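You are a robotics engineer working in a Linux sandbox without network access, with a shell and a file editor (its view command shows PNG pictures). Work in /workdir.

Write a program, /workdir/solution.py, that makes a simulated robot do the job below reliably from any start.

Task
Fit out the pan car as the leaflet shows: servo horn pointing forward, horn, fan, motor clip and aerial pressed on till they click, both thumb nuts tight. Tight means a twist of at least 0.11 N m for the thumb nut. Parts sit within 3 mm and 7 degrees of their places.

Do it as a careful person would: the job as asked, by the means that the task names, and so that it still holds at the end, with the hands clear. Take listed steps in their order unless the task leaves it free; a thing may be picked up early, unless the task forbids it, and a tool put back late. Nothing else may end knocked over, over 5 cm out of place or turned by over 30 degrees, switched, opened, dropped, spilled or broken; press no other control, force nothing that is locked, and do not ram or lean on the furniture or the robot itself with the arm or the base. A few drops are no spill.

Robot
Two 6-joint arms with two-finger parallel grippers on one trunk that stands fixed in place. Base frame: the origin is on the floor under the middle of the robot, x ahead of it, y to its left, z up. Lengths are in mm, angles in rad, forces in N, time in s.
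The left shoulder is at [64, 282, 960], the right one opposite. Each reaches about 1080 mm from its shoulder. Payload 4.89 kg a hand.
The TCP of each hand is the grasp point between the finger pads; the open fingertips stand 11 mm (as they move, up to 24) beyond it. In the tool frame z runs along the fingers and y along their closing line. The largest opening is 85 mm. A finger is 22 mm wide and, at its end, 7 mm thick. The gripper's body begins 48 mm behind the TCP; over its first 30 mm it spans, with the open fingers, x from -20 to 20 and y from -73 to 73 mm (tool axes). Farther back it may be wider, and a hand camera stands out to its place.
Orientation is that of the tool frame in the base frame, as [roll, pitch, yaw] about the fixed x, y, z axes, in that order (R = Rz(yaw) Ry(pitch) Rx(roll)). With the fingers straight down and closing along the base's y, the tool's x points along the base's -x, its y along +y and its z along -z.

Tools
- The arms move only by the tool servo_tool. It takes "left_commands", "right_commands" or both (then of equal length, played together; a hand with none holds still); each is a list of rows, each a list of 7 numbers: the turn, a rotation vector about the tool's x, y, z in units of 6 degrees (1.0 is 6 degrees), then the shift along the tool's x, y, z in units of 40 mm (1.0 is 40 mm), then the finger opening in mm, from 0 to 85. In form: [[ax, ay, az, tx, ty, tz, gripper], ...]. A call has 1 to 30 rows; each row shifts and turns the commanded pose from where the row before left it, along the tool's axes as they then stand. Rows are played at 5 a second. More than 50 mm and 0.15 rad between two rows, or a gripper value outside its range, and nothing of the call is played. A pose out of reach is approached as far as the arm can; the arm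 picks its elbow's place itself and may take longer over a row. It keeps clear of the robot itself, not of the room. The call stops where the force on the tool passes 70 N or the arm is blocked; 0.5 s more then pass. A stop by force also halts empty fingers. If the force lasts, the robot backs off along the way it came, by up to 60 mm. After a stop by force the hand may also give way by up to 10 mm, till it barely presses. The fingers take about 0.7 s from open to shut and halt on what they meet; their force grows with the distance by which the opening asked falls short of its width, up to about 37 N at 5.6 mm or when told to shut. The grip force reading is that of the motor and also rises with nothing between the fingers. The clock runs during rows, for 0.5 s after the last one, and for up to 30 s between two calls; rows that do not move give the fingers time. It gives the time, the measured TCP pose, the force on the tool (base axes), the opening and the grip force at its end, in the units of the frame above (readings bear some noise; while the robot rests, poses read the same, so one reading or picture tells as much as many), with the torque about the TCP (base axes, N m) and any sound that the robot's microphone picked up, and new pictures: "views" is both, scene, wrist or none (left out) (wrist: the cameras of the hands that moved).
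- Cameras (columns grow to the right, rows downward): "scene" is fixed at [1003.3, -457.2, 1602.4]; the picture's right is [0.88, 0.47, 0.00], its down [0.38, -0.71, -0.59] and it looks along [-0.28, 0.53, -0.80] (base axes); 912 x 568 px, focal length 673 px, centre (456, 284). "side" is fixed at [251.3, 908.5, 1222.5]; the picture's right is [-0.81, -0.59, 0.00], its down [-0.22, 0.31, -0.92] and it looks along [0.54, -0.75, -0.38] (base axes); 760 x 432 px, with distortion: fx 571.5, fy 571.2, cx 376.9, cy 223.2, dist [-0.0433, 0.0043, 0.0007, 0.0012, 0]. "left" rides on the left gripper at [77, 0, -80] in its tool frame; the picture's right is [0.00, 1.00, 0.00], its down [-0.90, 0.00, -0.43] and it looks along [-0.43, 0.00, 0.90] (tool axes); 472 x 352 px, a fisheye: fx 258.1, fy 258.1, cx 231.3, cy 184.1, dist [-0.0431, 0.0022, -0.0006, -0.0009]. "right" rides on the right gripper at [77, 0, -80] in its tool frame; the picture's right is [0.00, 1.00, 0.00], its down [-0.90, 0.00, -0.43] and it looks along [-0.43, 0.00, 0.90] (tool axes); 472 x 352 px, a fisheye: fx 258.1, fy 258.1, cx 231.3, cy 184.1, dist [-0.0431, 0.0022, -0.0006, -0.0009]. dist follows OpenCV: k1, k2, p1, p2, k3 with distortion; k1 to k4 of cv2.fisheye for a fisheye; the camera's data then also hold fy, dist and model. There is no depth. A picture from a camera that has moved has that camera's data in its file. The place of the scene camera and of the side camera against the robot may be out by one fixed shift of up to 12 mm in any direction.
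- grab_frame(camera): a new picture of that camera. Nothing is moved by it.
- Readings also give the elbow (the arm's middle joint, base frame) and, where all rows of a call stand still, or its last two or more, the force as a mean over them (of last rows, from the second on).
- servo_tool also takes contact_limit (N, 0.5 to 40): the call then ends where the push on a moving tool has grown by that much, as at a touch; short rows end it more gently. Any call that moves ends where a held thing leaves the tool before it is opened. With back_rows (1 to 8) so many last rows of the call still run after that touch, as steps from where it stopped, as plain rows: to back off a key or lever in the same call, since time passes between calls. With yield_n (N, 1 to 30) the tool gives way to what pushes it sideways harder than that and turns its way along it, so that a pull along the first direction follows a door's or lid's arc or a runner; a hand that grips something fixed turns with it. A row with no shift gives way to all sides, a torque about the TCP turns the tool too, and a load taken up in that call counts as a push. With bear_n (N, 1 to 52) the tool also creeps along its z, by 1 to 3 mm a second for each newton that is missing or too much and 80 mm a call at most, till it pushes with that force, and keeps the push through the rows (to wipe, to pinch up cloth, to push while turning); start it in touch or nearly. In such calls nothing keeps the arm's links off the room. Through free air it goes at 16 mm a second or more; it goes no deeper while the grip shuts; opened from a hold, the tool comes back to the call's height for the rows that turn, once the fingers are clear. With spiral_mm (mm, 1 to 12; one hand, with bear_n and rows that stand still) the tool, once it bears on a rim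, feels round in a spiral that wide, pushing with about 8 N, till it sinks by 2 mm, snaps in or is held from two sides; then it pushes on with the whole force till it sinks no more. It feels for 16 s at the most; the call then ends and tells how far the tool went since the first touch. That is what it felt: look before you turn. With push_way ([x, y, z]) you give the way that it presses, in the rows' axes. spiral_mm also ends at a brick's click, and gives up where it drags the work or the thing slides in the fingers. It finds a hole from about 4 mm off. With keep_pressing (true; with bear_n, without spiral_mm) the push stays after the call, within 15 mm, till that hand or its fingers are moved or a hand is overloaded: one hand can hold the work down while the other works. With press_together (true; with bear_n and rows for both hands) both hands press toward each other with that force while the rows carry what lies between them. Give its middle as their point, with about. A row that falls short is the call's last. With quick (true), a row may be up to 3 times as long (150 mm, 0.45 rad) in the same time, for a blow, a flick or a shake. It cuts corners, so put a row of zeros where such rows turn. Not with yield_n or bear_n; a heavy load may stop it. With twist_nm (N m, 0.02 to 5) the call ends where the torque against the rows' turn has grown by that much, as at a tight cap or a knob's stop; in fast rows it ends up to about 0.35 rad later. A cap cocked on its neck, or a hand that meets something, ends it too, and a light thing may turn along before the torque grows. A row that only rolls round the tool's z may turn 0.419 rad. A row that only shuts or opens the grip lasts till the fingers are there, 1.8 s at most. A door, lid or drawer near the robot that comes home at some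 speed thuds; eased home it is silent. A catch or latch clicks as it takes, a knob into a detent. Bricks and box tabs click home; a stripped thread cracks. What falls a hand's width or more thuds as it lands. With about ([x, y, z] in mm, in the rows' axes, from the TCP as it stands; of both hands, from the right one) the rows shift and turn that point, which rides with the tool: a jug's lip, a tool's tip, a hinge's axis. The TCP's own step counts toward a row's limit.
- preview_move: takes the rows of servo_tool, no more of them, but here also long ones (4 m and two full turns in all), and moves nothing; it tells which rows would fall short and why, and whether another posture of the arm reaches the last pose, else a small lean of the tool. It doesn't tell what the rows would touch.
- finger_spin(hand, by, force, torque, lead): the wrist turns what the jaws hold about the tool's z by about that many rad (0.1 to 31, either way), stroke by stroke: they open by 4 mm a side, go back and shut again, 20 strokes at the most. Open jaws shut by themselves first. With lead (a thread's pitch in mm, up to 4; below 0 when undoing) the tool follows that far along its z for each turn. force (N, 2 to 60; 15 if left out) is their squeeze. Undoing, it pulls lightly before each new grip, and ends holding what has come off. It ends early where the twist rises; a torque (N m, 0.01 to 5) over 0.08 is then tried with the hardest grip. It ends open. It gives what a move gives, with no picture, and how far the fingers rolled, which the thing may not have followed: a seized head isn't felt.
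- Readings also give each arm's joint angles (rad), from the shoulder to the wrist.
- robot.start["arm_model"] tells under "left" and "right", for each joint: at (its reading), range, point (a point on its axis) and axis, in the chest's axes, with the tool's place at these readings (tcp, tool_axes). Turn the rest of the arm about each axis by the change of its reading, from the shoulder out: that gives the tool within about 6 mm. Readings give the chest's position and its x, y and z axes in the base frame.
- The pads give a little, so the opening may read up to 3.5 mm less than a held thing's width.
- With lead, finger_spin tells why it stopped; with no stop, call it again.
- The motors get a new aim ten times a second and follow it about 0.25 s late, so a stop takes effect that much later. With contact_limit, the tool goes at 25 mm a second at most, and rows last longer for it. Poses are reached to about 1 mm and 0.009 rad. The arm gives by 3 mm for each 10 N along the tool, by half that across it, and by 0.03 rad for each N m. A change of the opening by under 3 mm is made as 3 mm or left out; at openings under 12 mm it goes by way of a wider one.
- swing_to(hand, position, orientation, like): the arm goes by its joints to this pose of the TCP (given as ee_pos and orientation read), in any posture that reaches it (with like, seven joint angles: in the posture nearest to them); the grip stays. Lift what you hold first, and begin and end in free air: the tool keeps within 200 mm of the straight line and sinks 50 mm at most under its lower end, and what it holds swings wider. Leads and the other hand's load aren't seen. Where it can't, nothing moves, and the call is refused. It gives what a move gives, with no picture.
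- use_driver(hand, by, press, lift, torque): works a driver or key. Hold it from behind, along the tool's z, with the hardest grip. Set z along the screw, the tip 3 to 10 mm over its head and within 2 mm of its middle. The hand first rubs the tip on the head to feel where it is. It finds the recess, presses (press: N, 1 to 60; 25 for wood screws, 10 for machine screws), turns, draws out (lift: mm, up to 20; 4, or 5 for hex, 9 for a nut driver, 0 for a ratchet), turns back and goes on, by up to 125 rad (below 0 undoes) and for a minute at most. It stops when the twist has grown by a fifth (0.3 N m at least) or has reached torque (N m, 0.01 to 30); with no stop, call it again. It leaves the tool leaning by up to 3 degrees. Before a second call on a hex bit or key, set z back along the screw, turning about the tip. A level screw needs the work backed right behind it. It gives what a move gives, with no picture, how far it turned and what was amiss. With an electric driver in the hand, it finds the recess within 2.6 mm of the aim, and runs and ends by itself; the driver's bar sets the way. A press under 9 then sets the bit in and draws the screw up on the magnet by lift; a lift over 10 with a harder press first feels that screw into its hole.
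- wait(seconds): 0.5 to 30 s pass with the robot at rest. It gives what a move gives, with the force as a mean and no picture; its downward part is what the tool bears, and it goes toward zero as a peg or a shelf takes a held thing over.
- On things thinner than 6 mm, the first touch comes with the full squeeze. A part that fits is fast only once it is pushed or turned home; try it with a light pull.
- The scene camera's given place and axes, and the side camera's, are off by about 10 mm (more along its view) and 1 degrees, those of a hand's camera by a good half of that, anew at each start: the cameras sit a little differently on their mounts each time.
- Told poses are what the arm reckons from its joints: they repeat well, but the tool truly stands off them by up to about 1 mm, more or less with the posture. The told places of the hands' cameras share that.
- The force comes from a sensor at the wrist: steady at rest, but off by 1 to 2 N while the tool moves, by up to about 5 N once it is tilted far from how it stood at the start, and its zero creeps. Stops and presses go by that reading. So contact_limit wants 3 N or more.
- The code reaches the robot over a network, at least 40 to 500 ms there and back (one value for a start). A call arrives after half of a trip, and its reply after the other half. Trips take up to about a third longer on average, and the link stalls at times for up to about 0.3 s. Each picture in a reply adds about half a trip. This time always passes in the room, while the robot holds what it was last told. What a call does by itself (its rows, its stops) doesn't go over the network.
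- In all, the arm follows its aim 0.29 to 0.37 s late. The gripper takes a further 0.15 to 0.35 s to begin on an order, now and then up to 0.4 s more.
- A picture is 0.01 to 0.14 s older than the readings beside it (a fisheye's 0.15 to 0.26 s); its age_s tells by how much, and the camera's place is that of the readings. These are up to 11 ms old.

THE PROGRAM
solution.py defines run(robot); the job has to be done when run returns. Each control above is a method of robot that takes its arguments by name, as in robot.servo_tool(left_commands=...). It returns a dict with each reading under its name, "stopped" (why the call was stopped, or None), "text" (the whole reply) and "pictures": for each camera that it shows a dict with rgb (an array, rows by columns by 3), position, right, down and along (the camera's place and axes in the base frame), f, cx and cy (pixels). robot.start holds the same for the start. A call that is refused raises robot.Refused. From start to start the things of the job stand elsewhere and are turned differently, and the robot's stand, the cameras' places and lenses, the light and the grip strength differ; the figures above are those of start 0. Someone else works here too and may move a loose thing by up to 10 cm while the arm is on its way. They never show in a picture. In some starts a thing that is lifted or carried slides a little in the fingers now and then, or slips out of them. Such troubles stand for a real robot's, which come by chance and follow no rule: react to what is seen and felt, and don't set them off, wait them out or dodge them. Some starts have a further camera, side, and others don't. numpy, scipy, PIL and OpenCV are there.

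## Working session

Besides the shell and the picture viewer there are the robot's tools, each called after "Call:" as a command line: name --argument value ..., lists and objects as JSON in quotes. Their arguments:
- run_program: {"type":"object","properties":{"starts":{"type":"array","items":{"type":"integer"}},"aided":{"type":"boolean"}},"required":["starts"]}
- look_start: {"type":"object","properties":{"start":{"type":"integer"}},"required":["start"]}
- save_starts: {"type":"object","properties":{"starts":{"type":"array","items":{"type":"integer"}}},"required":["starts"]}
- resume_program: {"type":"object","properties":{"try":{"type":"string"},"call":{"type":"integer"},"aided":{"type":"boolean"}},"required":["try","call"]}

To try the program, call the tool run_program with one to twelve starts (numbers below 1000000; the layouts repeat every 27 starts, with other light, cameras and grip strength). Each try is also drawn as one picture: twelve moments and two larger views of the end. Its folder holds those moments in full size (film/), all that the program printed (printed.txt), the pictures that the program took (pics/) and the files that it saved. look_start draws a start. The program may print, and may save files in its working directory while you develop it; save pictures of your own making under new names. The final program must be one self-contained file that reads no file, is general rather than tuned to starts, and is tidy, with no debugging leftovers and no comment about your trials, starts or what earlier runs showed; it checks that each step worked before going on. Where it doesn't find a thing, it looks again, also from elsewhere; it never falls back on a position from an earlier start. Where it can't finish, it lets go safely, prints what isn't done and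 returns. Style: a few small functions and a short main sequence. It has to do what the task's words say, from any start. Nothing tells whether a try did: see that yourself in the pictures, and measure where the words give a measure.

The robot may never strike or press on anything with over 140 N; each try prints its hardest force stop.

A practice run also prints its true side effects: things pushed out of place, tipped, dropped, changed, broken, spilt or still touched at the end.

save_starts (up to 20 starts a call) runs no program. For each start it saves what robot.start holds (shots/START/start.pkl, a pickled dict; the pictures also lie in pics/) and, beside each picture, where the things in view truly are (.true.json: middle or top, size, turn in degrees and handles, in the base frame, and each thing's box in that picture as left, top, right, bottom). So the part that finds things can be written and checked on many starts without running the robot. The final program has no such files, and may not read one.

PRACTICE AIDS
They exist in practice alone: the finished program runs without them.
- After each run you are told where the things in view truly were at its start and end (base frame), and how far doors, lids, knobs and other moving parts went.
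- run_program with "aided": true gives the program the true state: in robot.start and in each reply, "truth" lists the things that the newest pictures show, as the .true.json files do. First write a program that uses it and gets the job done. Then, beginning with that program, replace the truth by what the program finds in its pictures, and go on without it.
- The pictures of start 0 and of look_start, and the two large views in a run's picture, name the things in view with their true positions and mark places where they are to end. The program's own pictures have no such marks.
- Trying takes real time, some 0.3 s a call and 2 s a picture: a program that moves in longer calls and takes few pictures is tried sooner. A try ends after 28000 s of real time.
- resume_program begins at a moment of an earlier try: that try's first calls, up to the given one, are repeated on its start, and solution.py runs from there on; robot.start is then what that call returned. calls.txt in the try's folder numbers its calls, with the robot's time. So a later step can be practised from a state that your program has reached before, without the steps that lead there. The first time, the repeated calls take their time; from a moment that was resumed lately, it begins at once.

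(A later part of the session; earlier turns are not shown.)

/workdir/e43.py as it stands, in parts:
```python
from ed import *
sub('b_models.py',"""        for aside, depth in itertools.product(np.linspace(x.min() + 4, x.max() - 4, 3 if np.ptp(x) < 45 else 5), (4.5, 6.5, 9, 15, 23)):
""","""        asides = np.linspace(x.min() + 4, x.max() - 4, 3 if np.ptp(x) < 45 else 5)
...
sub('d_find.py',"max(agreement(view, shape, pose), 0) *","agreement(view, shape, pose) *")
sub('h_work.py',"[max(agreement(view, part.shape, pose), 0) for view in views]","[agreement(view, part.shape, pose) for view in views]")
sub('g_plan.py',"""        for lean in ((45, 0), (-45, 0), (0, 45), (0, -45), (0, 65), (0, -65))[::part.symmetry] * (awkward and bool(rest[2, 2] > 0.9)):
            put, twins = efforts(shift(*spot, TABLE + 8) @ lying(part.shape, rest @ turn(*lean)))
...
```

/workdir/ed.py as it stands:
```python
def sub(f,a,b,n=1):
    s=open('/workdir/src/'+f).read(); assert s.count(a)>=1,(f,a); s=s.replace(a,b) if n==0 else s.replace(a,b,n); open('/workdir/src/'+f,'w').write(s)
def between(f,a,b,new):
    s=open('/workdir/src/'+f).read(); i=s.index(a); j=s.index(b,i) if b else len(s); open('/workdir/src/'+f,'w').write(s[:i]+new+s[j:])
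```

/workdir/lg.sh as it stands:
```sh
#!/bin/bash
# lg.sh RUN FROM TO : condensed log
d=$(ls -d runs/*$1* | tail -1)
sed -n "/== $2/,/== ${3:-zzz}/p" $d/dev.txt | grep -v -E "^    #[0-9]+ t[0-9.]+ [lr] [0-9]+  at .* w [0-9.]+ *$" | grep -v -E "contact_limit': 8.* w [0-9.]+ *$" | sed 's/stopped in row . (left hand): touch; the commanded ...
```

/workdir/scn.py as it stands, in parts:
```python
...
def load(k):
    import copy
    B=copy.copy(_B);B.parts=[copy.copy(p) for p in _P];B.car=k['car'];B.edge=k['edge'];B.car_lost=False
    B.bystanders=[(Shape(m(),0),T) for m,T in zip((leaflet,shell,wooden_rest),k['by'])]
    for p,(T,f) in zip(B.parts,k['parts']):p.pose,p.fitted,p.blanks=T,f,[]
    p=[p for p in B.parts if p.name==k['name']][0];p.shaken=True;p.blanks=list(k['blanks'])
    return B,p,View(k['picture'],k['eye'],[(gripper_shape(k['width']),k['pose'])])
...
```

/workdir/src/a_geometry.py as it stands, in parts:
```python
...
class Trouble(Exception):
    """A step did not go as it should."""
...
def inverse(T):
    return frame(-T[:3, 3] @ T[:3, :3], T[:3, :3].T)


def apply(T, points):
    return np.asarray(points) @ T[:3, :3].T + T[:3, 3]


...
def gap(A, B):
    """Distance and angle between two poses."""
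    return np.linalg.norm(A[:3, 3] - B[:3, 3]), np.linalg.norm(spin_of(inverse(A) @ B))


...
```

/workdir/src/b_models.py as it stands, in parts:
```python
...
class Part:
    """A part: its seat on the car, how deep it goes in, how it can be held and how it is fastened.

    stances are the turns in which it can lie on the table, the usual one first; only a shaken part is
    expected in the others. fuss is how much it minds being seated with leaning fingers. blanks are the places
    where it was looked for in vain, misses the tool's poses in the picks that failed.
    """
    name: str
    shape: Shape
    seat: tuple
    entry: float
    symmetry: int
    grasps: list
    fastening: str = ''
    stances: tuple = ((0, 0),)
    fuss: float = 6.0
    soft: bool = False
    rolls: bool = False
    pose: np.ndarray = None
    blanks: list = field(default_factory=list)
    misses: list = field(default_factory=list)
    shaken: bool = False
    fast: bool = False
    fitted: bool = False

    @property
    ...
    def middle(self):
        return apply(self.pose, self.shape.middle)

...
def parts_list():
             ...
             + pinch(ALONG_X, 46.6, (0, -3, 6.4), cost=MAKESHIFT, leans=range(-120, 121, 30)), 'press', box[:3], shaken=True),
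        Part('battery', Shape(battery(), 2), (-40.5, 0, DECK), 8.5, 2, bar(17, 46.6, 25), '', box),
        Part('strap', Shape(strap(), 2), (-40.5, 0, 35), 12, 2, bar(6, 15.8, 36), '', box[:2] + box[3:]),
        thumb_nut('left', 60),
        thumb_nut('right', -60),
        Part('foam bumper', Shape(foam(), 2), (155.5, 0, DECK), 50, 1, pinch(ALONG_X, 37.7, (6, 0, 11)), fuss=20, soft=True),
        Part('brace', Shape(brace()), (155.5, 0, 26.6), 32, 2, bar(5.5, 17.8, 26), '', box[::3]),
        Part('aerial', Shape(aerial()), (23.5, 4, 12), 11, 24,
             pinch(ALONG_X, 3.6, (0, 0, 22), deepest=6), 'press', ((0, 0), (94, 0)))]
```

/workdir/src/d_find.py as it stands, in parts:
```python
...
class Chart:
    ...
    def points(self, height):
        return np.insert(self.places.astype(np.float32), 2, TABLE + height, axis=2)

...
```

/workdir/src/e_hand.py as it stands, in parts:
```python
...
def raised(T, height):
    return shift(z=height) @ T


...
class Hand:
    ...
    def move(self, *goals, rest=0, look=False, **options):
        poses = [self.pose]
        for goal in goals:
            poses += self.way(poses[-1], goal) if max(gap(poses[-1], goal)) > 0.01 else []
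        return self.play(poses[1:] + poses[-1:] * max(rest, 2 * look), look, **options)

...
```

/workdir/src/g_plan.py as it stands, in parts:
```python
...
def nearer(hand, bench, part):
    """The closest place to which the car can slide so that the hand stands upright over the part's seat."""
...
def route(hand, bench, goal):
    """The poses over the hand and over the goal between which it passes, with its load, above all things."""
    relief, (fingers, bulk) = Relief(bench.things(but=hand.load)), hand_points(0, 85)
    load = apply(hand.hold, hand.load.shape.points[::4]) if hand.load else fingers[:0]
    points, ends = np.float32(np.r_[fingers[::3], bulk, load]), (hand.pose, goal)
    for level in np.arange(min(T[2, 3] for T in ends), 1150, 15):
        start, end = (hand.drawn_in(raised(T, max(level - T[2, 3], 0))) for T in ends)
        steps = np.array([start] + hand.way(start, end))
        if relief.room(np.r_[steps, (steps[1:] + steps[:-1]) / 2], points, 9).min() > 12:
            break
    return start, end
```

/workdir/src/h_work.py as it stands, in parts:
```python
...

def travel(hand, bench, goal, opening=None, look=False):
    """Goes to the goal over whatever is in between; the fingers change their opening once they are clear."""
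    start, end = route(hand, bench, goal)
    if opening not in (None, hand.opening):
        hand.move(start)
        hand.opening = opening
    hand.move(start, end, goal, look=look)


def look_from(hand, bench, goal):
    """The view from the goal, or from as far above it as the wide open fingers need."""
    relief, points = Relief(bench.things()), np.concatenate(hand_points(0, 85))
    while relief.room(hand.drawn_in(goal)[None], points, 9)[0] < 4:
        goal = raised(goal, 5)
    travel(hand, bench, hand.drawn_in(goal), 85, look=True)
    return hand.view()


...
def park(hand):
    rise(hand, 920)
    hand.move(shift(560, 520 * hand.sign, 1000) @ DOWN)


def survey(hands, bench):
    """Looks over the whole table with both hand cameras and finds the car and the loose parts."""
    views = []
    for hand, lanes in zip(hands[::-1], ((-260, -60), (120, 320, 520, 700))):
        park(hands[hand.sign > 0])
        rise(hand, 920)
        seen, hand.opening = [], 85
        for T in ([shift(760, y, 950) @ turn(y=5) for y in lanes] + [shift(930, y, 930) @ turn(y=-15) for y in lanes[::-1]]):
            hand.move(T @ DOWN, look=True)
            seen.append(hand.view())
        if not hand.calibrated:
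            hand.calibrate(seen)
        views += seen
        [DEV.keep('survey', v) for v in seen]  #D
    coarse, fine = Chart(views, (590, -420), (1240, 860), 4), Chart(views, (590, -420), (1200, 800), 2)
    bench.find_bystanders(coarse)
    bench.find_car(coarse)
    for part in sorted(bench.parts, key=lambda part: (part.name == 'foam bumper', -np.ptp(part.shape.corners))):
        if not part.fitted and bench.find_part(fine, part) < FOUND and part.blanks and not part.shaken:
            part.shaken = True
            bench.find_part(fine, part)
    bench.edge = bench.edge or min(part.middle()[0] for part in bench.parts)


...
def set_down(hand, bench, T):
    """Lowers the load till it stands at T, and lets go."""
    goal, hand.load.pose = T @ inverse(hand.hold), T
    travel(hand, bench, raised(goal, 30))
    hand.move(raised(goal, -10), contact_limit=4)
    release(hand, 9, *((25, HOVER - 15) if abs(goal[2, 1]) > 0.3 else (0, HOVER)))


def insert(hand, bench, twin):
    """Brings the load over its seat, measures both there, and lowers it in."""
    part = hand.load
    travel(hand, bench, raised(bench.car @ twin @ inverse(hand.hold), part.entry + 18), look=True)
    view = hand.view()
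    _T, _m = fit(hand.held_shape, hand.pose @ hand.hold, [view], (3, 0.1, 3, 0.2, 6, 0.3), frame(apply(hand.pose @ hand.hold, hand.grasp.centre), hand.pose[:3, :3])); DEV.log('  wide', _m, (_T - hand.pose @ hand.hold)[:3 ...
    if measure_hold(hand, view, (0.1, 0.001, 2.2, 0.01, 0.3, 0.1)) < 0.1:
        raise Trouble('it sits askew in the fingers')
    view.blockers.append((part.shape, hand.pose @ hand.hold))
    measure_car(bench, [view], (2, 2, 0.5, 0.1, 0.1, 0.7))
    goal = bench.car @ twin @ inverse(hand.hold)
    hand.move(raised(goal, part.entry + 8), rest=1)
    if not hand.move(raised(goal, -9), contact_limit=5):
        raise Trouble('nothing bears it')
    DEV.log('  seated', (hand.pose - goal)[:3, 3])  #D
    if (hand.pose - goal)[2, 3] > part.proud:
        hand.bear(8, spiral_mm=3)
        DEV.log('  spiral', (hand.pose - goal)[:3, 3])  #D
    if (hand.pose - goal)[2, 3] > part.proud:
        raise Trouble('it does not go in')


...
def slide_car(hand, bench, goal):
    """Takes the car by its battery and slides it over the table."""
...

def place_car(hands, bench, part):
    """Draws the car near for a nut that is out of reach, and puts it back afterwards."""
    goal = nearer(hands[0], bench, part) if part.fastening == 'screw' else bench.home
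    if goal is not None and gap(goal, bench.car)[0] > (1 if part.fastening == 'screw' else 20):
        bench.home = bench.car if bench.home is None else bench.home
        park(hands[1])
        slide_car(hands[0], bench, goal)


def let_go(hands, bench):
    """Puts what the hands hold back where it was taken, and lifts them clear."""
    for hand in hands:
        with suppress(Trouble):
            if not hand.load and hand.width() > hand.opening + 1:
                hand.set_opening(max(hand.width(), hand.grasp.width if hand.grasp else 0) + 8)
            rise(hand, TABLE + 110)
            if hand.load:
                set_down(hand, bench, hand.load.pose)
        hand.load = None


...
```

```bash
cd /workdir && cat > e44.py <<'EOF'
from ed import *
sub('b_models.py', """    expected in the others. fuss is how much it minds being seated with leaning fingers. blanks are the places
    where it was looked for in vain, misses the tool's poses in the picks that failed.""",
"""    expected in the others. fuss is how much it minds being seated with leaning fingers, sag how far it can slide
    down between them without falling out. blanks are the places where it was looked for in vain, misses the
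    tool's poses in the picks that failed.""")
sub('b_models.py', "    fuss: float = 6.0\n", "    fuss: float = 6.0\n    sag: float = 0.0\n")
sub('b_models.py', "'press', ((0, 0), (94, 0)))]", "'press', ((0, 0), (94, 0)), sag=60)]")
sub('g_plan.py', """    load = apply(hand.hold, hand.load.shape.points[::4]) if hand.load else fingers[:0]
""", """    load = apply(hand.hold, hand.load.shape.points[::4]) - hand.load.sag * hand.pose[2, :3] if hand.load else fingers[:0]
""")
between('h_work.py', "def travel(", "def look_from(", '''def travel(hand, bench, goal, opening=None, look=False):
    """Goes to the goal over whatever is in between; the fingers change their opening once they are clear.

    A load that may hang lower than it did feels its way down; returns whether it touched something.
    """
    start, end = route(hand, bench, goal)
    if opening not in (None, hand.opening):
        hand.move(start)
        hand.opening = opening
    if hand.load and hand.load.sag:
        hand.move(start, end)
        return hand.move(goal, look=look, contact_limit=6)
    return hand.move(start, end, goal, look=look)


''')
sub('h_work.py', """    travel(hand, bench, raised(goal, 30))
    hand.move(raised(goal, -10), contact_limit=4)
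""", """    if not travel(hand, bench, raised(goal, 30)):
        hand.move(raised(goal, -10), contact_limit=4)
""")
sub('h_work.py', """    travel(hand, bench, raised(bench.car @ twin @ inverse(hand.hold), part.entry + 18), look=True)
""", """    if travel(hand, bench, raised(bench.car @ twin @ inverse(hand.hold), part.entry + 18), look=True):
        raise Trouble('it has slid down in the fingers')
""")
between('h_work.py', "def place_car(", "def let_go(", '''def place_car(hands, bench, part):
    """Draws the car near for a nut that is out of reach; once the nuts are on, it belongs where it first stood."""
    nut, buckled = part.fastening == 'screw', all(other.fitted for other in bench.parts if other.fastening == 'screw')
    goal = nearer(hands[0], bench, part) if nut else bench.home
    if (nut or buckled) and gap(goal, bench.car)[0] > (1 if nut else 25):
        park(hands[1])
        slide_car(hands[0], bench, goal)


''')
sub('h_work.py', "    bench.edge = bench.edge or min(part.middle()[0] for part in bench.parts)\n",
"""    if bench.home is None:
        bench.home, bench.edge = bench.car, min(part.middle()[0] for part in bench.parts)
""")
EOF
cat ed.py; python3 e44.py && grep -n "def travel" -A16 src/h_work.py | head -30; grep -n "\.edge\|\.home" src/*.py | cut -c1-140; cat m1.py m2.py m3.py build.sh final.sh
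```

```text
def sub(f,a,b,n=1):
    s=open('/workdir/src/'+f).read(); assert s.count(a)>=1,(f,a); s=s.replace(a,b) if n==0 else s.replace(a,b,n); open('/workdir/src/'+f,'w').write(s)
def between(f,a,b,new):
    s=open('/workdir/src/'+f).read(); i=s.index(a); j=s.index(b,i) if b else len(s); open('/workdir/src/'+f,'w').write(s[:i]+new+s[j:])
7:def travel(hand, bench, goal, opening=None, look=False):
8-    """Goes to the goal over whatever is in between; the fingers change their opening once they are clear.
9-
10-    A load that may hang lower than it did feels its way down; returns whether it touched something.
11-    """
12-    start, end = route(hand, bench, goal)
13-    if opening not in (None, hand.opening):
14-        hand.move(start)
15-        hand.opening = opening
16-    if hand.load and hand.load.sag:
17-        hand.move(start, end)
18-        return hand.move(goal, look=look, contact_limit=6)
19-    return hand.move(start, end, goal, look=look)
20-
21-
22-def look_from(hand, bench, goal):
23-    """The view from the goal, or from as far above it as the wide open fingers need."""
src/f_bench.py:9:        self.edge, self.home, self.car_lost = None, None, True
src/g_plan.py:81:                    for spot in relief.free_spots((bench.edge + margin, -250), (860, 560), radius)), key=distance)
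src/g_plan.py:84:        risk = part.rolls * (max(bench.edge + 110 - spot[0], 0) / 50 + abs(rest[0, 0]))
src/g_plan.py:148:        if relief.room(path, np.float32(part.shape.points), 1).min() > -1 and path[-1][0, 3] > bench.edge + 20:
src/h_work.py:66:    if bench.home is None:
src/h_work.py:67:        bench.home, bench.edge = bench.car, min(part.middle()[0] for part in bench.parts)
src/h_work.py:389:    goal = nearer(hands[0], bench, part) if nut else bench.home
src/z_dev.py:38:        if part.shaken:s.keep(tag,vs[0],more=[dict(picture=v.picture,eye=v.eye,pose=v.blockers[0][1]) for v in vs[1:]],place
src/z_dev.py:57:        pickle.dump(dict(car=bench.car,edge=bench.edge,home=bench.home,by=[T for _,T in bench.bystanders],parts=[(p.pose,p.f
src/z_dev.py:60:        d=pickle.load(open(f,'rb'));bench.car=d['car'];bench.edge=d.get('edge',648);bench.home=d.get('home');bench.car_lost=


def run(robot):
    import traceback, pickle, types
    fake = types.SimpleNamespace(start=pickle.load(open('/workdir/shots/0/start.pkl', 'rb')))
    hands, bench = [Hand(fake, 'left'), Hand(fake, 'right')], Bench()
    f, last = open('/workdir/resume.txt').read().split()
    DEV.restore(hands, bench, '/workdir/' + f); DEV.calls = int(f[-7:-4])
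    for h in hands:
        h.robot, h.reply = robot, robot.start
    try:
        for part in bench.parts[:int(last)]:
            if not part.fitted:
                DEV.log('==', part.name); DEV.state(hands, bench)
                fit_part(hands, bench, part)
        park(hands[0])
    except Exception:
        print(traceback.format_exc()[-300:]); DEV.log(traceback.format_exc())
    DEV.dump()


def screw(hand, bench, part):
    return True

def run(robot):
    import traceback
    hands, bench = [Hand(robot, 'left'), Hand(robot, 'right')], Bench()
    DEV.stress=True;DEV.rng=np.random.default_rng(int(robot.start['pictures']['left']['rgb'].sum()));DEV.span=8;DEV.most=5;DEV.over=True;DEV.bench=bench
    needs={'horn':'servo','fan':'speed controller','motor clip':'motor','strap':'battery','left thumb nut':'strap','right thumb nut':'strap','brace':'foam bumper'}
    survey(hands, bench);by={p.name:p for p in bench.parts};import builtins;say=builtins.print;builtins.print=lambda *a,**k:say(*a,**k) if k else None
    for part in bench.parts:
        if part.name in needs and not by[needs[part.name]].fitted:continue
        DEV.log('==', part.name); DEV.state(hands, bench); DEV.troubles=0;DEV.fuse=None
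        try:
            if 'nut' in part.name:
                part.seat=part.seat[:2]+(41,)
            fit_part(hands, bench, part)
        except Trouble as t:
            say('FAILED',part.name,t);DEV.log('FAILED',part.name);let_go(hands,bench)
        except Exception:
            say(traceback.format_exc()[-300:]); DEV.log(traceback.format_exc());break
    DEV.log('== END');DEV.dump()
#!/bin/sh
# dev build: all modules + optional extra main
cat /workdir/src/[a-z]_*.py $1 > /workdir/solution.py
#!/bin/sh
# clean build: no dev logger
cat /workdir/src/[a-i]_*.py | grep -v '#D$' > /workdir/solution.py
grep -c DEV /workdir/solution.py; python3 -m pyflakes /workdir/solution.py 2>/dev/null; wc -l /workdir/solution.py
```

```bash
cd /workdir && ./build.sh m1.py && python3 -c "import ast;ast.parse(open('solution.py').read())" && cp -r src bak/src_044; awk 'length>130' src/[a-i]_*.py | grep -v '#D$' | wc -l
```

```text
0
```

Call:
run_program --starts '[1005,1006,1008,1009,1010,1011,1012,1015]' --aided true

```text
start 1005: the program ran to its end; ended at 1264 s after 365 calls; force stops 0; side effects: none; picture: runs/039_start1005/film.png
truly, at the start (base frame, mm): pan car chassis middle [822.0, 182.0, 769.0], turned -89.0 degrees; steering servo middle [881.0, 566.0, 761.0], turned -82.0 degrees; radio receiver middle [966.0, 203.0, 748.0], turned 171.0 degrees; speed controller middle [674.0, -41.0, 752.0], turned -165.0 degrees; lap transponder middle [682.0, 326.0, 747.0], turned 81.0 degrees; short race battery middle [877.0, -143.0, 752.0], turned 7.0 degrees; battery strap middle [707.0, -250.0, 745.0], turned 76.0 degrees; foam bumper middle [678.0, 519.0, 749.0], turned 172.0 degrees; bumper brace middle [852.0, 415.0, 744.0], turned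 68.0 degrees; brushless motor middle [766.0, -121.0, 758.0], turned -66.0 degrees; servo horn middle [971.0, 347.0, 745.0], turned -85.0 degrees; cooling fan middle [650.0, 172.0, 745.0], turned 71.0 degrees; motor clip middle [680.0, -122.0, 747.0], turned 57.0 degrees; aerial mast middle [737.0, 486.0, 782.0], turned -124.0 degrees; thumb nut middle [942.0, -168.0, 746.0], turned 74.0 degrees; thumb nut middle [1048.0, -131.0, 746.0], turned 154.0 degrees
truly, at the end (base frame, mm): pan car chassis middle [822.0, 180.0, 769.0], turned -89.0 degrees; steering servo middle [811.0, 252.0, 770.0], turned -89.0 degrees; radio receiver middle [784.0, 204.0, 757.0], turned 91.0 degrees; speed controller middle [856.0, 205.0, 761.0], turned -88.0 degrees; lap transponder middle [820.0, 295.0, 767.0], turned 90.0 degrees; short race battery middle [824.0, 140.0, 762.0], turned -89.0 degrees; battery strap middle [824.0, 140.0, 779.0], turned 92.0 degrees; foam bumper middle [819.0, 342.0, 758.0], turned -89.0 degrees; bumper brace middle [819.0, 335.0, 771.0], turned 91.0 degrees; brushless motor middle [831.0, 72.0, 769.0], turned -89.0 degrees; servo horn middle [821.0, 260.0, 792.0], turned -90.0 degrees; cooling fan middle [856.0, 205.0, 774.0], turned 91.0 degrees; motor clip middle [806.0, 71.0, 780.0], turned 91.0 degrees; aerial mast middle [818.0, 204.0, 794.0], turned -162.0 degrees; thumb nut middle [763.0, 138.0, 784.0], turned 88.0 degrees; thumb nut middle [883.0, 141.0, 784.0], turned 175.0 degrees
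motor clip: it slipped from the fingers
aerial: it has slid down in the fingers
The car is fitted out.

start 1006: the program ran to its end; ended at 1244 s after 385 calls; force stops 0; side effects: none; picture: runs/039_start1006/film.png
truly, at the start (base frame, mm): pan car chassis middle [885.0, 244.0, 769.0], turned -90.0 degrees; steering servo middle [1047.0, 426.0, 761.0], turned 61.0 degrees; radio receiver middle [726.0, 138.0, 748.0], turned -71.0 degrees; speed controller middle [668.0, 188.0, 752.0], turned -146.0 degrees; lap transponder middle [673.0, 299.0, 747.0], turned -157.0 degrees; short race battery middle [935.0, -118.0, 752.0], turned -23.0 degrees; battery strap middle [806.0, -203.0, 745.0], turned 21.0 degrees; foam bumper middle [819.0, 582.0, 749.0], turned 97.0 degrees; bumper brace middle [690.0, 600.0, 744.0], turned -62.0 degrees; brushless motor middle [685.0, -241.0, 758.0], turned 9.0 degrees; servo horn middle [793.0, 500.0, 745.0], turned 7.0 degrees; cooling fan middle [713.0, 36.0, 745.0], turned -35.0 degrees; motor clip middle [664.0, -40.0, 747.0], turned -167.0 degrees; aerial mast middle [700.0, 407.0, 782.0], turned -124.0 degrees; thumb nut middle [969.0, 35.0, 746.0], turned 61.0 degrees; thumb nut middle [678.0, 110.0, 746.0], turned 36.0 degrees
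truly, at the end (base frame, mm): pan car chassis middle [888.0, 241.0, 769.0], turned -90.0 degrees; steering servo middle [879.0, 312.0, 770.0], turned -90.0 degrees; radio receiver middle [851.0, 264.0, 757.0], turned -90.0 degrees; speed controller middle [923.0, 264.0, 761.0], turned -90.0 degrees; lap transponder middle [889.0, 355.0, 767.0], turned -90.0 degrees; short race battery middle [888.0, 200.0, 762.0], turned -90.0 degrees; battery strap middle [888.0, 199.0, 779.0], turned 90.0 degrees; foam bumper middle [888.0, 402.0, 758.0], turned -91.0 degrees; bumper brace middle [889.0, 397.0, 771.0], turned -90.0 degrees; brushless motor middle [895.0, 132.0, 769.0], turned -90.0 degrees; servo horn middle [889.0, 320.0, 792.0], turned -89.0 degrees; cooling fan middle [923.0, 264.0, 774.0], turned 0.0 degrees; motor clip middle [870.0, 132.0, 780.0], turned 89.0 degrees; aerial mast middle [884.0, 264.0, 794.0], turned -141.0 degrees; thumb nut middle [948.0, 200.0, 784.0], turned 58.0 degrees; thumb nut middle [828.0, 200.0, 784.0], turned 53.0 degrees
horn: it does not show in its seat
motor: the fingers did not shut on it
The car is fitted out.

start 1008: the program ran to its end; ended at 1377 s after 454 calls; force stops 0; side effects: none; picture: runs/039_start1008/film.png
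truly, at the start (base frame, mm): pan car chassis middle [845.0, 116.0, 769.0], turned -90.0 degrees; steering servo middle [669.0, 238.0, 761.0], turned 29.0 degrees; radio receiver middle [653.0, 387.0, 748.0], turned 84.0 degrees; speed controller middle [660.0, -159.0, 752.0], turned -138.0 degrees; lap transponder middle [664.0, 39.0, 747.0], turned 23.0 degrees; short race battery middle [964.0, -120.0, 752.0], turned 82.0 degrees; battery strap middle [897.0, -313.0, 745.0], turned -15.0 degrees; foam bumper middle [871.0, 377.0, 749.0], turned 19.0 degrees; bumper brace middle [1005.0, 105.0, 744.0], turned -4.0 degrees; brushless motor middle [652.0, -56.0, 758.0], turned 178.0 degrees; servo horn middle [797.0, 497.0, 745.0], turned -82.0 degrees; cooling fan middle [666.0, 150.0, 745.0], turned 119.0 degrees; motor clip middle [804.0, -243.0, 747.0], turned -68.0 degrees; aerial mast middle [790.0, 350.0, 782.0], turned -95.0 degrees; thumb nut middle [892.0, -201.0, 746.0], turned 13.0 degrees; thumb nut middle [727.0, -232.0, 746.0], turned -106.0 degrees
truly, at the end (base frame, mm): pan car chassis middle [840.0, 117.0, 769.0], turned -90.0 degrees; steering servo middle [830.0, 188.0, 770.0], turned -90.0 degrees; radio receiver middle [802.0, 140.0, 757.0], turned 90.0 degrees; speed controller middle [874.0, 141.0, 761.0], turned -90.0 degrees; lap transponder middle [840.0, 231.0, 767.0], turned 90.0 degrees; short race battery middle [840.0, 77.0, 762.0], turned 90.0 degrees; battery strap middle [840.0, 76.0, 779.0], turned -89.0 degrees; foam bumper middle [839.0, 278.0, 758.0], turned -90.0 degrees; bumper brace middle [840.0, 273.0, 771.0], turned -90.0 degrees; brushless motor middle [847.0, 8.0, 769.0], turned -90.0 degrees; servo horn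 middle [841.0, 197.0, 792.0], turned -91.0 degrees; cooling fan middle [874.0, 141.0, 774.0], turned 90.0 degrees; motor clip middle [822.0, 8.0, 780.0], turned 90.0 degrees; aerial mast middle [836.0, 140.0, 794.0], turned -113.0 degrees; thumb nut middle [780.0, 76.0, 784.0], turned 17.0 degrees; thumb nut middle [900.0, 77.0, 784.0], turned -67.0 degrees
horn: it does not show in its seat
horn: it does not show in its seat
aerial: it has slid down in the fingers
The car is fitted out.

start 1009: the program ran to its end; ended at 1371 s after 419 calls; force stops 0; side effects: none; picture: runs/039_start1009/film.png
truly, at the start (base frame, mm): pan car chassis middle [829.0, 313.0, 769.0], turned -88.0 degrees; steering servo middle [709.0, 732.0, 761.0], turned 151.0 degrees; radio receiver middle [675.0, 332.0, 748.0], turned 5.0 degrees; speed controller middle [719.0, 552.0, 752.0], turned -20.0 degrees; lap transponder middle [977.0, 345.0, 747.0], turned 85.0 degrees; short race battery middle [926.0, 34.0, 752.0], turned -104.0 degrees; battery strap middle [981.0, 182.0, 745.0], turned 1.0 degrees; foam bumper middle [864.0, 567.0, 749.0], turned -104.0 degrees; bumper brace middle [874.0, 653.0, 744.0], turned 85.0 degrees; brushless motor middle [697.0, 57.0, 758.0], turned -176.0 degrees; servo horn middle [681.0, 482.0, 745.0], turned 22.0 degrees; cooling fan middle [808.0, -44.0, 745.0], turned -24.0 degrees; motor clip middle [670.0, 400.0, 747.0], turned 101.0 degrees; aerial mast middle [748.0, 623.0, 782.0], turned -114.0 degrees; thumb nut middle [674.0, 142.0, 746.0], turned 104.0 degrees; thumb nut middle [643.0, 63.0, 746.0], turned -51.0 degrees
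truly, at the end (base frame, mm): pan car chassis middle [828.0, 311.0, 769.0], turned -88.0 degrees; steering servo middle [815.0, 382.0, 770.0], turned -88.0 degrees; radio receiver middle [789.0, 332.0, 757.0], turned 93.0 degrees; speed controller middle [861.0, 335.0, 761.0], turned -88.0 degrees; lap transponder middle [823.0, 425.0, 767.0], turned 92.0 degrees; short race battery middle [830.0, 271.0, 762.0], turned -88.0 degrees; battery strap middle [829.0, 270.0, 779.0], turned 93.0 degrees; foam bumper middle [821.0, 472.0, 758.0], turned -88.0 degrees; bumper brace middle [821.0, 467.0, 771.0], turned 93.0 degrees; brushless motor middle [839.0, 203.0, 769.0], turned -88.0 degrees; servo horn middle [825.0, 391.0, 792.0], turned -86.0 degrees; cooling fan middle [861.0, 335.0, 774.0], turned 3.0 degrees; motor clip middle [814.0, 202.0, 780.0], turned 92.0 degrees; aerial mast middle [823.0, 334.0, 794.0], turned -143.0 degrees; thumb nut middle [770.0, 268.0, 784.0], turned 118.0 degrees; thumb nut middle [890.0, 273.0, 784.0], turned -56.0 degrees
horn: it does not show in its seat
battery: it slipped from the fingers
right thumb nut: it is not where it was
aerial: it has slid down in the fingers
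The car is fitted out.

start 1010: the program ran to its end; ended at 20 s after 6 calls; force stops 0; side effects: none; picture: runs/039_start1010/film.png
truly, at the start (base frame, mm): pan car chassis middle [853.0, 269.0, 769.0], turned -94.0 degrees; steering servo middle [738.0, 608.0, 761.0], turned -116.0 degrees; radio receiver middle [692.0, 381.0, 748.0], turned 163.0 degrees; speed controller middle [690.0, 82.0, 752.0], turned -9.0 degrees; lap transponder middle [682.0, 251.0, 747.0], turned -79.0 degrees; short race battery middle [896.0, 9.0, 752.0], turned -36.0 degrees; battery strap middle [995.0, 225.0, 745.0], turned -4.0 degrees; foam bumper middle [897.0, 513.0, 749.0], turned -86.0 degrees; bumper brace middle [666.0, 480.0, 744.0], turned 172.0 degrees; brushless motor middle [840.0, -231.0, 758.0], turned 61.0 degrees; servo horn middle [849.0, 590.0, 745.0], turned -150.0 degrees; cooling fan middle [807.0, -71.0, 745.0], turned 6.0 degrees; motor clip middle [767.0, -145.0, 747.0], turned 126.0 degrees; aerial mast middle [684.0, 556.0, 782.0], turned -79.0 degrees; thumb nut middle [662.0, -56.0, 746.0], turned 174.0 degrees; thumb nut middle [681.0, 152.0, 746.0], turned 139.0 degrees
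truly, at the end (base frame, mm): pan car chassis middle [853.0, 269.0, 769.0], turned -94.0 degrees; steering servo middle [738.0, 608.0, 761.0], turned -116.0 degrees; radio receiver middle [692.0, 381.0, 748.0], turned 163.0 degrees; speed controller middle [690.0, 82.0, 752.0], turned -9.0 degrees; lap transponder middle [682.0, 251.0, 747.0], turned -79.0 degrees; short race battery middle [896.0, 9.0, 752.0], turned -36.0 degrees; battery strap middle [995.0, 225.0, 745.0], turned -4.0 degrees; foam bumper middle [897.0, 513.0, 749.0], turned -86.0 degrees; bumper brace middle [666.0, 480.0, 744.0], turned 172.0 degrees; brushless motor middle [840.0, -231.0, 758.0], turned 61.0 degrees; servo horn middle [849.0, 590.0, 745.0], turned -150.0 degrees; cooling fan middle [807.0, -71.0, 745.0], turned 6.0 degrees; motor clip middle [767.0, -145.0, 747.0], turned 126.0 degrees; aerial mast middle [684.0, 556.0, 782.0], turned -79.0 degrees; thumb nut middle [662.0, -56.0, 746.0], turned 174.0 degrees; thumb nut middle [681.0, 152.0, 746.0], turned 139.0 degrees
Giving up: the right camera does not show its fingers.
Not done: transponder, servo, horn, speed controller, receiver, fan, motor, motor clip, battery, strap, left thumb nut, right thumb nut, foam bumper, brace, aerial.

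start 1011: the program ran to its end; ended at 1092 s after 350 calls; force stops 0; side effects: none; picture: runs/039_start1011/film.png
truly, at the start (base frame, mm): pan car chassis middle [843.0, 227.0, 769.0], turned -91.0 degrees; steering servo middle [791.0, 464.0, 761.0], turned -94.0 degrees; radio receiver middle [645.0, 403.0, 748.0], turned -1.0 degrees; speed controller middle [1001.0, 382.0, 752.0], turned -103.0 degrees; lap transponder middle [1021.0, 437.0, 747.0], turned -21.0 degrees; short race battery middle [686.0, -142.0, 752.0], turned 30.0 degrees; battery strap middle [852.0, -167.0, 745.0], turned 119.0 degrees; foam bumper middle [910.0, 446.0, 749.0], turned -94.0 degrees; bumper brace middle [841.0, 546.0, 744.0], turned 81.0 degrees; brushless motor middle [862.0, -70.0, 758.0], turned 125.0 degrees; servo horn middle [732.0, 527.0, 745.0], turned 55.0 degrees; cooling fan middle [997.0, 277.0, 745.0], turned 64.0 degrees; motor clip middle [651.0, 60.0, 747.0], turned 74.0 degrees; aerial mast middle [642.0, 474.0, 782.0], turned -79.0 degrees; thumb nut middle [657.0, 143.0, 746.0], turned 158.0 degrees; thumb nut middle [705.0, -50.0, 746.0], turned -123.0 degrees
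truly, at the end (base frame, mm): pan car chassis middle [843.0, 225.0, 769.0], turned -90.0 degrees; steering servo middle [834.0, 297.0, 770.0], turned -90.0 degrees; radio receiver middle [805.0, 249.0, 757.0], turned -90.0 degrees; speed controller middle [877.0, 249.0, 761.0], turned -90.0 degrees; lap transponder middle [844.0, 340.0, 767.0], turned 90.0 degrees; short race battery middle [843.0, 184.0, 762.0], turned 90.0 degrees; battery strap middle [843.0, 184.0, 779.0], turned 90.0 degrees; foam bumper middle [844.0, 386.0, 758.0], turned -91.0 degrees; bumper brace middle [844.0, 381.0, 771.0], turned 90.0 degrees; brushless motor middle [848.0, 116.0, 769.0], turned 90.0 degrees; servo horn middle [844.0, 305.0, 792.0], turned -91.0 degrees; cooling fan middle [877.0, 249.0, 774.0], turned 90.0 degrees; motor clip middle [823.0, 117.0, 780.0], turned -91.0 degrees; aerial mast middle [839.0, 248.0, 794.0], turned -91.0 degrees; thumb nut middle [902.0, 184.0, 784.0], turned 172.0 degrees; thumb nut middle [782.0, 185.0, 784.0], turned -96.0 degrees
The car is fitted out.

start 1012: the program ran to its end; ended at 1147 s after 335 calls; force stops 0; side effects: none; picture: runs/039_start1012/film.png
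truly, at the start (base frame, mm): pan car chassis middle [876.0, 264.0, 769.0], turned -95.0 degrees; steering servo middle [805.0, 494.0, 761.0], turned 40.0 degrees; radio receiver middle [739.0, 498.0, 748.0], turned -160.0 degrees; speed controller middle [688.0, -18.0, 752.0], turned -94.0 degrees; lap transponder middle [660.0, 256.0, 747.0], turned 106.0 degrees; short race battery middle [1007.0, -9.0, 752.0], turned 88.0 degrees; battery strap middle [837.0, -167.0, 745.0], turned 69.0 degrees; foam bumper middle [914.0, 520.0, 749.0], turned 130.0 degrees; bumper brace middle [700.0, 671.0, 744.0], turned -46.0 degrees; brushless motor middle [1059.0, -88.0, 758.0], turned -147.0 degrees; servo horn middle [655.0, 309.0, 745.0], turned -83.0 degrees; cooling fan middle [690.0, -135.0, 745.0], turned -49.0 degrees; motor clip middle [890.0, -93.0, 747.0], turned -82.0 degrees; aerial mast middle [762.0, 553.0, 782.0], turned -70.0 degrees; thumb nut middle [839.0, -29.0, 746.0], turned -112.0 degrees; thumb nut middle [677.0, 123.0, 746.0], turned -80.0 degrees
truly, at the end (base frame, mm): pan car chassis middle [876.0, 262.0, 769.0], turned -93.0 degrees; steering servo middle [870.0, 334.0, 770.0], turned -93.0 degrees; radio receiver middle [840.0, 288.0, 757.0], turned -93.0 degrees; speed controller middle [911.0, 284.0, 761.0], turned -93.0 degrees; lap transponder middle [883.0, 376.0, 767.0], turned 86.0 degrees; short race battery middle [873.0, 222.0, 762.0], turned 87.0 degrees; battery strap middle [873.0, 222.0, 779.0], turned 87.0 degrees; foam bumper middle [885.0, 423.0, 758.0], turned -93.0 degrees; bumper brace middle [884.0, 418.0, 771.0], turned -94.0 degrees; brushless motor middle [875.0, 154.0, 769.0], turned -93.0 degrees; servo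 horn middle [880.0, 342.0, 792.0], turned -93.0 degrees; cooling fan middle [911.0, 284.0, 774.0], turned -3.0 degrees; motor clip middle [851.0, 155.0, 780.0], turned 86.0 degrees; aerial mast middle [873.0, 286.0, 794.0], turned -88.0 degrees; thumb nut middle [813.0, 226.0, 784.0], turned -122.0 degrees; thumb nut middle [933.0, 218.0, 784.0], turned -86.0 degrees
The car is fitted out.

start 1015: the program ran to its end; ended at 1531 s after 536 calls; force stops 0; side effects: none; picture: runs/039_start1015/film.png
truly, at the start (base frame, mm): pan car chassis middle [890.0, 245.0, 769.0], turned -85.0 degrees; steering servo middle [680.0, 393.0, 761.0], turned 106.0 degrees; radio receiver middle [686.0, 249.0, 748.0], turned -33.0 degrees; speed controller middle [715.0, 179.0, 752.0], turned -62.0 degrees; lap transponder middle [654.0, 176.0, 747.0], turned 57.0 degrees; short race battery middle [786.0, -204.0, 752.0], turned -125.0 degrees; battery strap middle [926.0, -83.0, 745.0], turned -116.0 degrees; foam bumper middle [854.0, 647.0, 749.0], turned 83.0 degrees; bumper brace middle [671.0, 464.0, 744.0], turned 53.0 degrees; brushless motor middle [996.0, 9.0, 758.0], turned -58.0 degrees; servo horn middle [655.0, 330.0, 745.0], turned 37.0 degrees; cooling fan middle [800.0, -121.0, 745.0], turned 154.0 degrees; motor clip middle [683.0, 81.0, 747.0], turned -119.0 degrees; aerial mast middle [906.0, 557.0, 782.0], turned -55.0 degrees; thumb nut middle [674.0, -72.0, 746.0], turned -9.0 degrees; thumb nut middle [704.0, -22.0, 746.0], turned -92.0 degrees
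truly, at the end (base frame, mm): pan car chassis middle [890.0, 245.0, 769.0], turned -85.0 degrees; steering servo middle [874.0, 316.0, 770.0], turned -85.0 degrees; radio receiver middle [850.0, 265.0, 757.0], turned -85.0 degrees; speed controller middle [922.0, 271.0, 761.0], turned -84.0 degrees; lap transponder middle [879.0, 359.0, 767.0], turned 94.0 degrees; short race battery middle [762.0, -150.0, 753.0], turned -120.0 degrees; battery strap middle [926.0, -83.0, 745.0], turned -116.0 degrees; foam bumper middle [854.0, 647.0, 749.0], turned 83.0 degrees; bumper brace middle [671.0, 464.0, 744.0], turned 53.0 degrees; brushless motor middle [906.0, 137.0, 769.0], turned -85.0 degrees; servo horn middle [883.0, 325.0, 792.0], turned -85.0 degrees; cooling fan middle [922.0, 271.0, 774.0], turned -174.0 degrees; motor clip middle [882.0, 135.0, 780.0], turned -84.0 degrees; aerial mast middle [906.0, 557.0, 782.0], turned -55.0 degrees; thumb nut middle [674.0, -72.0, 746.0], turned -9.0 degrees; thumb nut middle [704.0, -22.0, 746.0], turned -92.0 degrees
transponder: the fingers did not shut on it
battery: it slipped from the fingers
battery: it slipped from the fingers
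Giving up: the battery could not be fitted.
Not done: battery, strap, left thumb nut, right thumb nut, foam bumper, brace, aerial.
```

```bash
cd /workdir; for s in 1005 1008 1009; do d=runs/039_start$s; sed -n '/== aerial/,/TROUBLE/p' $d/dev.txt | tail -5 | cut -c1-230; done; echo; ./lg.sh 039_start1015 battery | cut -c1-230 | head -70
```

```text
  hold 0.43 [ 0.23 -0.02 -0.  ] [ 0.    0.   -0.02] truth off (tool) [0.2 0.6 0.5] tilt 0/0
    #337 t1190.7 l 3  at [736.3 485.4 826.1] err [-0.2 -0.1  0.4] F [-1.2  0.8 -0.6] w 3.2  
    #338 t1194.4 l 13  at [817.4 203.1 911.5] err [-0.2 -0.4  0. ] F [-0.7  1.   0.8] w 3.2  
    #339 t1198.5 l 6 {'contact_limit': 6} at [817.8 202.9 839.2] err [ 0.2 -0.6 17.7] F [-0.5  0.4  1.6] w 3.2 STOP stopped in row 4 (left hand): touch; the commanded pose now lies on the row's line, as far along as the tool got
  TROUBLE aerial it has slid down in the fingers
  hold 0.45 [ 0.31 -0.25 -0.  ] [-0.   -0.    0.03] truth off (tool) [ 0.  -0.6  0.5] tilt 0/0
    #428 t1315.8 l 3  at [791.  349.4 825.1] err [ 0.4 -0.2 -0.7] F [-0.1 -0.4 -0.8] w 3.1  
    #429 t1318.9 l 11  at [835.9 140.5 927. ] err [-0.2  0.1  0.3] F [ 0.1 -0.2 -0.8] w 3.1  
    #430 t1323.6 l 6 {'contact_limit': 6} at [836.3 140.6 836.5] err [ 0.2  0.2 14.8] F [-0.2 -0.6  0.6] w 3.1 STOP stopped in row 4 (left hand): touch; the commanded pose now lies on the row's line, as far along as the tool got
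  TROUBLE aerial it has slid down in the fingers
  hold 0.39 [-0.36 -0.17 -0.  ] [ 0.  0. -0.] truth off (tool) [-0.9  0.2  0.5] tilt 0/0
    #389 t1301.7 l 3  at [747.3 622.3 825.9] err [0.4 0.2 0.3] F [-0.8 -0.6 -0.2] w 3.2  
    #390 t1305.2 l 13  at [821.8 333.  911.3] err [ 0.4 -0.2  0.1] F [-0.7  0.   0.1] w 3.2  
    #391 t1309.4 l 6 {'contact_limit': 6} at [822.3 333.2 832.6] err [ 0.9 -0.  11.4] F [-0.6 -0.7  1.7] w 3.2 STOP stopped in row 4 (left hand): touch; the commanded pose now lies on the row's line, as far along as the tool got
  TROUBLE aerial it has slid down in the fingers

== battery
 plan battery 0.44 left tilts 10.0 9.99 w 46.6 c [ 0 0 17] to [893. 204. 748.] 0
 find battery [0.64 0.63] [1. 1.] [ 786.09 -204.33 740. 0. -0. 54.96]
 seen 0.64 [-0.15 -0.47 0. 0. 0. 0. ] truth off (tool) [0.3 0.2 0.4] tilt 0/0
 hold 0.43 [-0.7 -0.31 0.12] [-0.01 0. -0.05] truth off (tool) [ 0.9 0.5 -0.7] tilt 0/0
 #201 t496.2 l 3 at [ 783.4 -202.9 817.3] err [-0.3 -0. -0.2] F [-0.3 0.1 0.3] w 35.9 STOP stopped in row 3 (left hand): the held thing left the tool; the commanded pose is now the measured one
 TROUBLE battery it slipped from the fingers
 find battery [0.63 0.63 0.63 0.63 0.39 0. 0. 0. 0.38] [ 1. 1. 1. 1. -1. -1. -1. -0. -1.] [116. 116. 117. 117. 64. -9. -9. -8. 63.] [ 786.14 -204.12 740. -0. 0. 57.69]
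 again 0.63 truth off (tool) [ 0.2 0.1 -0.5] tilt 0/0 150
 find battery [0.61 0.61 0.61 0.61 0.27 0.41 0.41 0.01 0.27] [ 1. 1. 1. 1. -1. 0. 0. -1. -1.] [100. 100. 98. 98. 43. 49. 49. -25. 43.] [ 786.17 -204.16 740. -0. 0. 57.61]
 again 0.61 truth off (tool) [ 0.2 0.2 -0.5] tilt 0/0 75
 plan battery 1.4 right tilts 10.0 10.0 w 46.6 c [ 0 0 17] to [ 762. -150. 740.] 0
 find battery [0.64] [1.] [111.] [ 785.52 -204.1 740. -0. 0. 57.43]
 seen 0.64 [-0.3 0.57 0. -0. 0. -0.19] truth off (tool) [-0.3 0.3 -0.6] tilt 0/0
 hold 0.51 [-0.24 -0.2 -0.04] [ 0. -0. -0.] truth off (tool) [-0. 0.5 -0.5] tilt 0/0
 #219 t560.3 r 3 {'contact_limit': 4} at [ 762.4 -150. 765.9] err [-0.6 0.5 10.3] F [-0.6 -0.2 -2.3] w 46.8 STOP stopped in row 3 (right hand): touch; the commanded pose now lies on the row's line, as far along as the tool got
 find battery [0.62 0.62 0.62 0.62 0.28 0.2 0.2 0.16 0.28] [ 1. 1. 1. 1. -1. -0. -0. -0. -1.] [106. 106. 106. 106. 55. -8. -8. -12. 55.] [ 761.72 -149.34 740. -0. 0. 60.13]
 again 0.62 truth off (tool) [-0.2 0.3 -0.5] tilt 0/0 75
 plan battery 1.38 right tilts 10.0 10.0 w 46.6 c [ 0 0 17] to [ 762. -150. 740.] 0
 find battery [0.64] [1.] [111.] [ 761.54 -149.79 740. -0. 0. 59.96]
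 seen 0.64 [-0.48 -0.07 0. 0. 0. -0.17] truth off (tool) [ 0.1 0.9 -0.5] tilt 0/0
 hold 0.43 [ 0.2 -0.18 0.03] [ 0.03 -0. -0.15] truth off (tool) [ 0.2 -0.3 -0.5] tilt 0/0
 #233 t601.6 r 3 {'contact_limit': 4} at [ 763.2 -150.4 765.4] err [-0.3 0.4 9.8] F [-0.5 -0.2 -1.3] w 46.8 STOP stopped in row 3 (right hand): touch; the commanded pose now lies on the row's line, as far along as the tool got
 find battery [0.61 0.61 0.61 0.61 0.28 0.07 0.07 0.15 0.28] [ 1. 1. 1. 1. -1. 0. 0. 0. -1.] [104. 104. 104. 104. 56. -25. -25. -8. 56.] [ 761.53 -149.62 740. -0. -0. 59.94]
 again 0.61 truth off (tool) [-0.4 0.6 -0.5] tilt 0/0 75
 plan battery 1.38 right tilts 10.0 10.0 w 46.6 c [ 0 0 17] to [ 762. -150. 740.] 0
 find battery [0.63] [1.] [105.] [ 761.62 -149.52 740. -0. -0. 59.92]
 seen 0.63 [ 0.13 -0.02 0. -0. 0. -0.01] truth off (tool) [ 0. 0.6 -0.5] tilt 0/0
 hold 0.52 [ 0.37 -0.06 0.07] [ 0.01 0. -0.03] truth off (tool) [-0.3 0.7 -0.6] tilt 0/0
 #247 t643.2 r 3 {'contact_limit': 4} at [ 763.4 -150.8 766.1] err [-0.2 0. 10.3] F [-0.2 -0.4 -2. ] w 46.8 STOP stopped in row 3 (right hand): touch; the commanded pose now lies on the row's line, as far along as the tool got
 find battery [0.58 0.58 0.58 0.58 0.29 0. 0. 0.12 0.29] [ 1. 1. 1. 1. -1. -0. -0. -0. -1.] [88. 88. 88. 88. 54. 0. 0. 8. 54.] [ 762.27 -150.32 740. 0. -0. 59.83]
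 again 0.58 truth off (tool) [-0.7 0.3 -0.6] tilt 0/0 75
 plan battery 1.38 right tilts 10.0 10.0 w 46.6 c [ 0 0 17] to [ 762. -150. 740.] 0
 find battery [0.63] [1.] [108.] [ 761.95 -149.93 740. 0. -0. 59.81]
 seen 0.63 [ 0.18 0.47 0. -0. 0. -0.02] truth off (tool) [-0.8 0.5 -0.7] tilt 0/0
 hold 0.49 [-0.14 -0.12 -0.03] [ 0.02 -0. -0.12] truth off (tool) [ 0.2 0.1 -0.5] tilt 0/0
 #261 t685.0 r 3 {'contact_limit': 4} at [ 762.7 -150.8 765.6] err [-0.4 -0.2 10. ] F [ 0.4 -0.3 -1.6] w 46.8 STOP stopped in row 3 (right hand): touch; the commanded pose now lies on the row's line, as far along as the tool got
 find battery [0.62 0.62 0.62 0.62 0.27 0.01 0.01 0.04 0.27] [ 1. 1. 1. 1. -1. -0. -0. 0. -1.] [107. 107. 108. 108. 54. -41. -41. -30. 54.] [ 761.4 -150.05 740. -0. -0. -120.2 ]
 again 0.62 truth off (tool) [-0.6 0.1 -0.6] tilt 0/0 75
 plan battery 1.38 right tilts 10.0 10.0 w 46.6 c [ 0 0 17] to [ 762. -150. 740.] 0
 find battery [0.61] [1.] [98.] [ 761.79 -150.09 740. -0. -0. -120.27]
 seen 0.61 [-0.17 0.36 0. 0. -0. -0.07] truth off (tool) [-0. 0.2 -0.5] tilt 0/0
 hold 0.52 [-0.12 -0.15 -0.02] [ 0.01 0. -0.06] truth off (tool) [ 0.1 0.3 -0.5] tilt 0/0
 #275 t728.0 r 3 {'contact_limit': 4} at [ 762.6 -150.8 765.8] err [-0.6 -0.2 10.1] F [-0.6 0. -0.9] w 46.8 STOP stopped in row 3 (right hand): touch; the commanded pose now lies on the row's line, as far along as the tool got
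 find battery [0.63 0.63 0.63 0.63 0.29 0.05 0.05 0.03 0.29] [ 1. 1. 1. 1. -1. -1. -1. -0. -1.] [111. 111. 112. 112. 60. -25. -25. -43. 61.] [ 761.22 -150.26 740. -0. -0. -120.11]
 again 0.63 truth off (tool) [-0.7 0.3 -0.6] tilt 0/0 75
 plan battery 1.38 right tilts 10.0 10.0 w 46.6 c [ 0 0 17] to [ 762. -150. 740.] 0
 find battery [0.63] [1.] [104.] [ 761.29 -150.12 740. -0. -0. -120.12]
 seen 0.63 [-0.15 -0.01 0. 0. -0. -0.01] truth off (tool) [-0.5 0.5 -0.6] tilt 0/0
 hold 0.5 [-0.14 -0.25 -0.03] [ 0.03 -0. -0.15] truth off (tool) [ 0.5 0.2 -0.4] tilt 0/0
 #289 t771.3 r 3 {'contact_limit': 4} at [ 763.1 -150.3 765.8] err [-0.2 0.4 10.1] F [-0.6 -0.1 -1.3] w 46.8 STOP stopped in row 3 (right hand): touch; the commanded pose now lies on the row's line, as far along as the tool got
 find battery [0.53 0.53 0.53 0.53 0.25 0. 0. 0.02 0.25] [ 1. 1. 1. 1. -1. -0. -0. 0. -1.] [ 58. 58. 58. 58. 30. 0. 0. -43. 30.] [ 762.57 -150.17 740. -0. 0. 59.89]
 again 0.53 truth off (tool) [ 0.6 0.2 -0.5] tilt 0/0 75
 plan battery 1.38 right tilts 10.0 10.0 w 46.6 c [ 0 0 17] to [ 762. -150. 740.] 0
 find battery [0.63] [1.] [107.] [ 761.91 -149.56 740. -0. 0. 59.65]
 seen 0.63 [ 0.19 0.88 0. -0. 0. -0.24] truth off (tool) [-0.2 -0.3 -0.5] tilt 0/0
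 hold 0.44 [-0.21 -0.2 -0.04] [ 0.05 -0. -0.29] truth off (tool) [-0. -0.1 -0.5] tilt 0/0
 #303 t814.3 r 3 {'contact_limit': 4} at [ 762.3 -150.3 765.5] err [-0.7 0.2 9.9] F [-0.4 -0.1 -2.3] w 46.8 STOP stopped in row 3 (right hand): touch; the commanded pose now lies on the row's line, as far along as the tool got
 find battery [0.62 0.62 0.62 0.62 0.29 0.07 0.07 0.05 0.29] [ 1. 1. 1. 1. -1. -1. -1. -1. -1.] [107. 107. 107. 107. 60. -20. -20. -20. 60.] [ 761.16 -149.94 740. -0. 0. 59.89]
 again 0.62 truth off (tool) [-0.8 -0.1 -0.6] tilt 0/0 75
 plan battery 1.38 right tilts 10.0 10.0 w 46.6 c [ 0 0 17] to [ 762. -150. 740.] 0
 find battery [0.63] [1.] [107.] [ 761.14 -149.39 740. -0. 0. 59.84]
 seen 0.63 [ 0.47 0.29 0. -0. 0. -0.06] truth off (tool) [-0.9 -0.1 -0.7] tilt 0/0
 hold 0.48 [-0.43 0.02 -0.08] [ 0.02 -0. -0.09] truth off (tool) [-0. 0.7 -0.5] tilt 0/0
 #317 t858.1 r 3 {'contact_limit': 4} at [ 762.8 -150.6 765.8] err [ 0. -0.2 10.2] F [-1.2 -0.6 -2.3] w 46.8 STOP stopped in row 3 (right hand): touch; the commanded pose now lies on the row's line, as far along as the tool got
 find battery [0.52 0.52 0.52 0.52 0.26 0.1 0.1 0.27 0.26] [ 1. 1. 1. 1. -1. -0. -0. -0. -1.] [ 56. 56. 57. 57. 42. -39. -39. -1. 43.] [ 762.23 -150.26 740. 0. -0. 59.68]
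 again 0.52 truth off (tool) [ 0.3 0.3 -0.5] tilt 0/0 75
 plan battery 1.38 right tilts 10.0 10.0 w 46.6 c [ 0 0 17] to [ 762. -150. 740.] 0
 find battery [0.61] [1.] [95.] [ 762.77 -150.34 740. 0. -0. 59.8 ]
 seen 0.61 [ 0.2 -0.51 -0. 0. 0. 0.11] truth off (tool) [ 0.9 -0.1 -0.3] tilt 0/0
```

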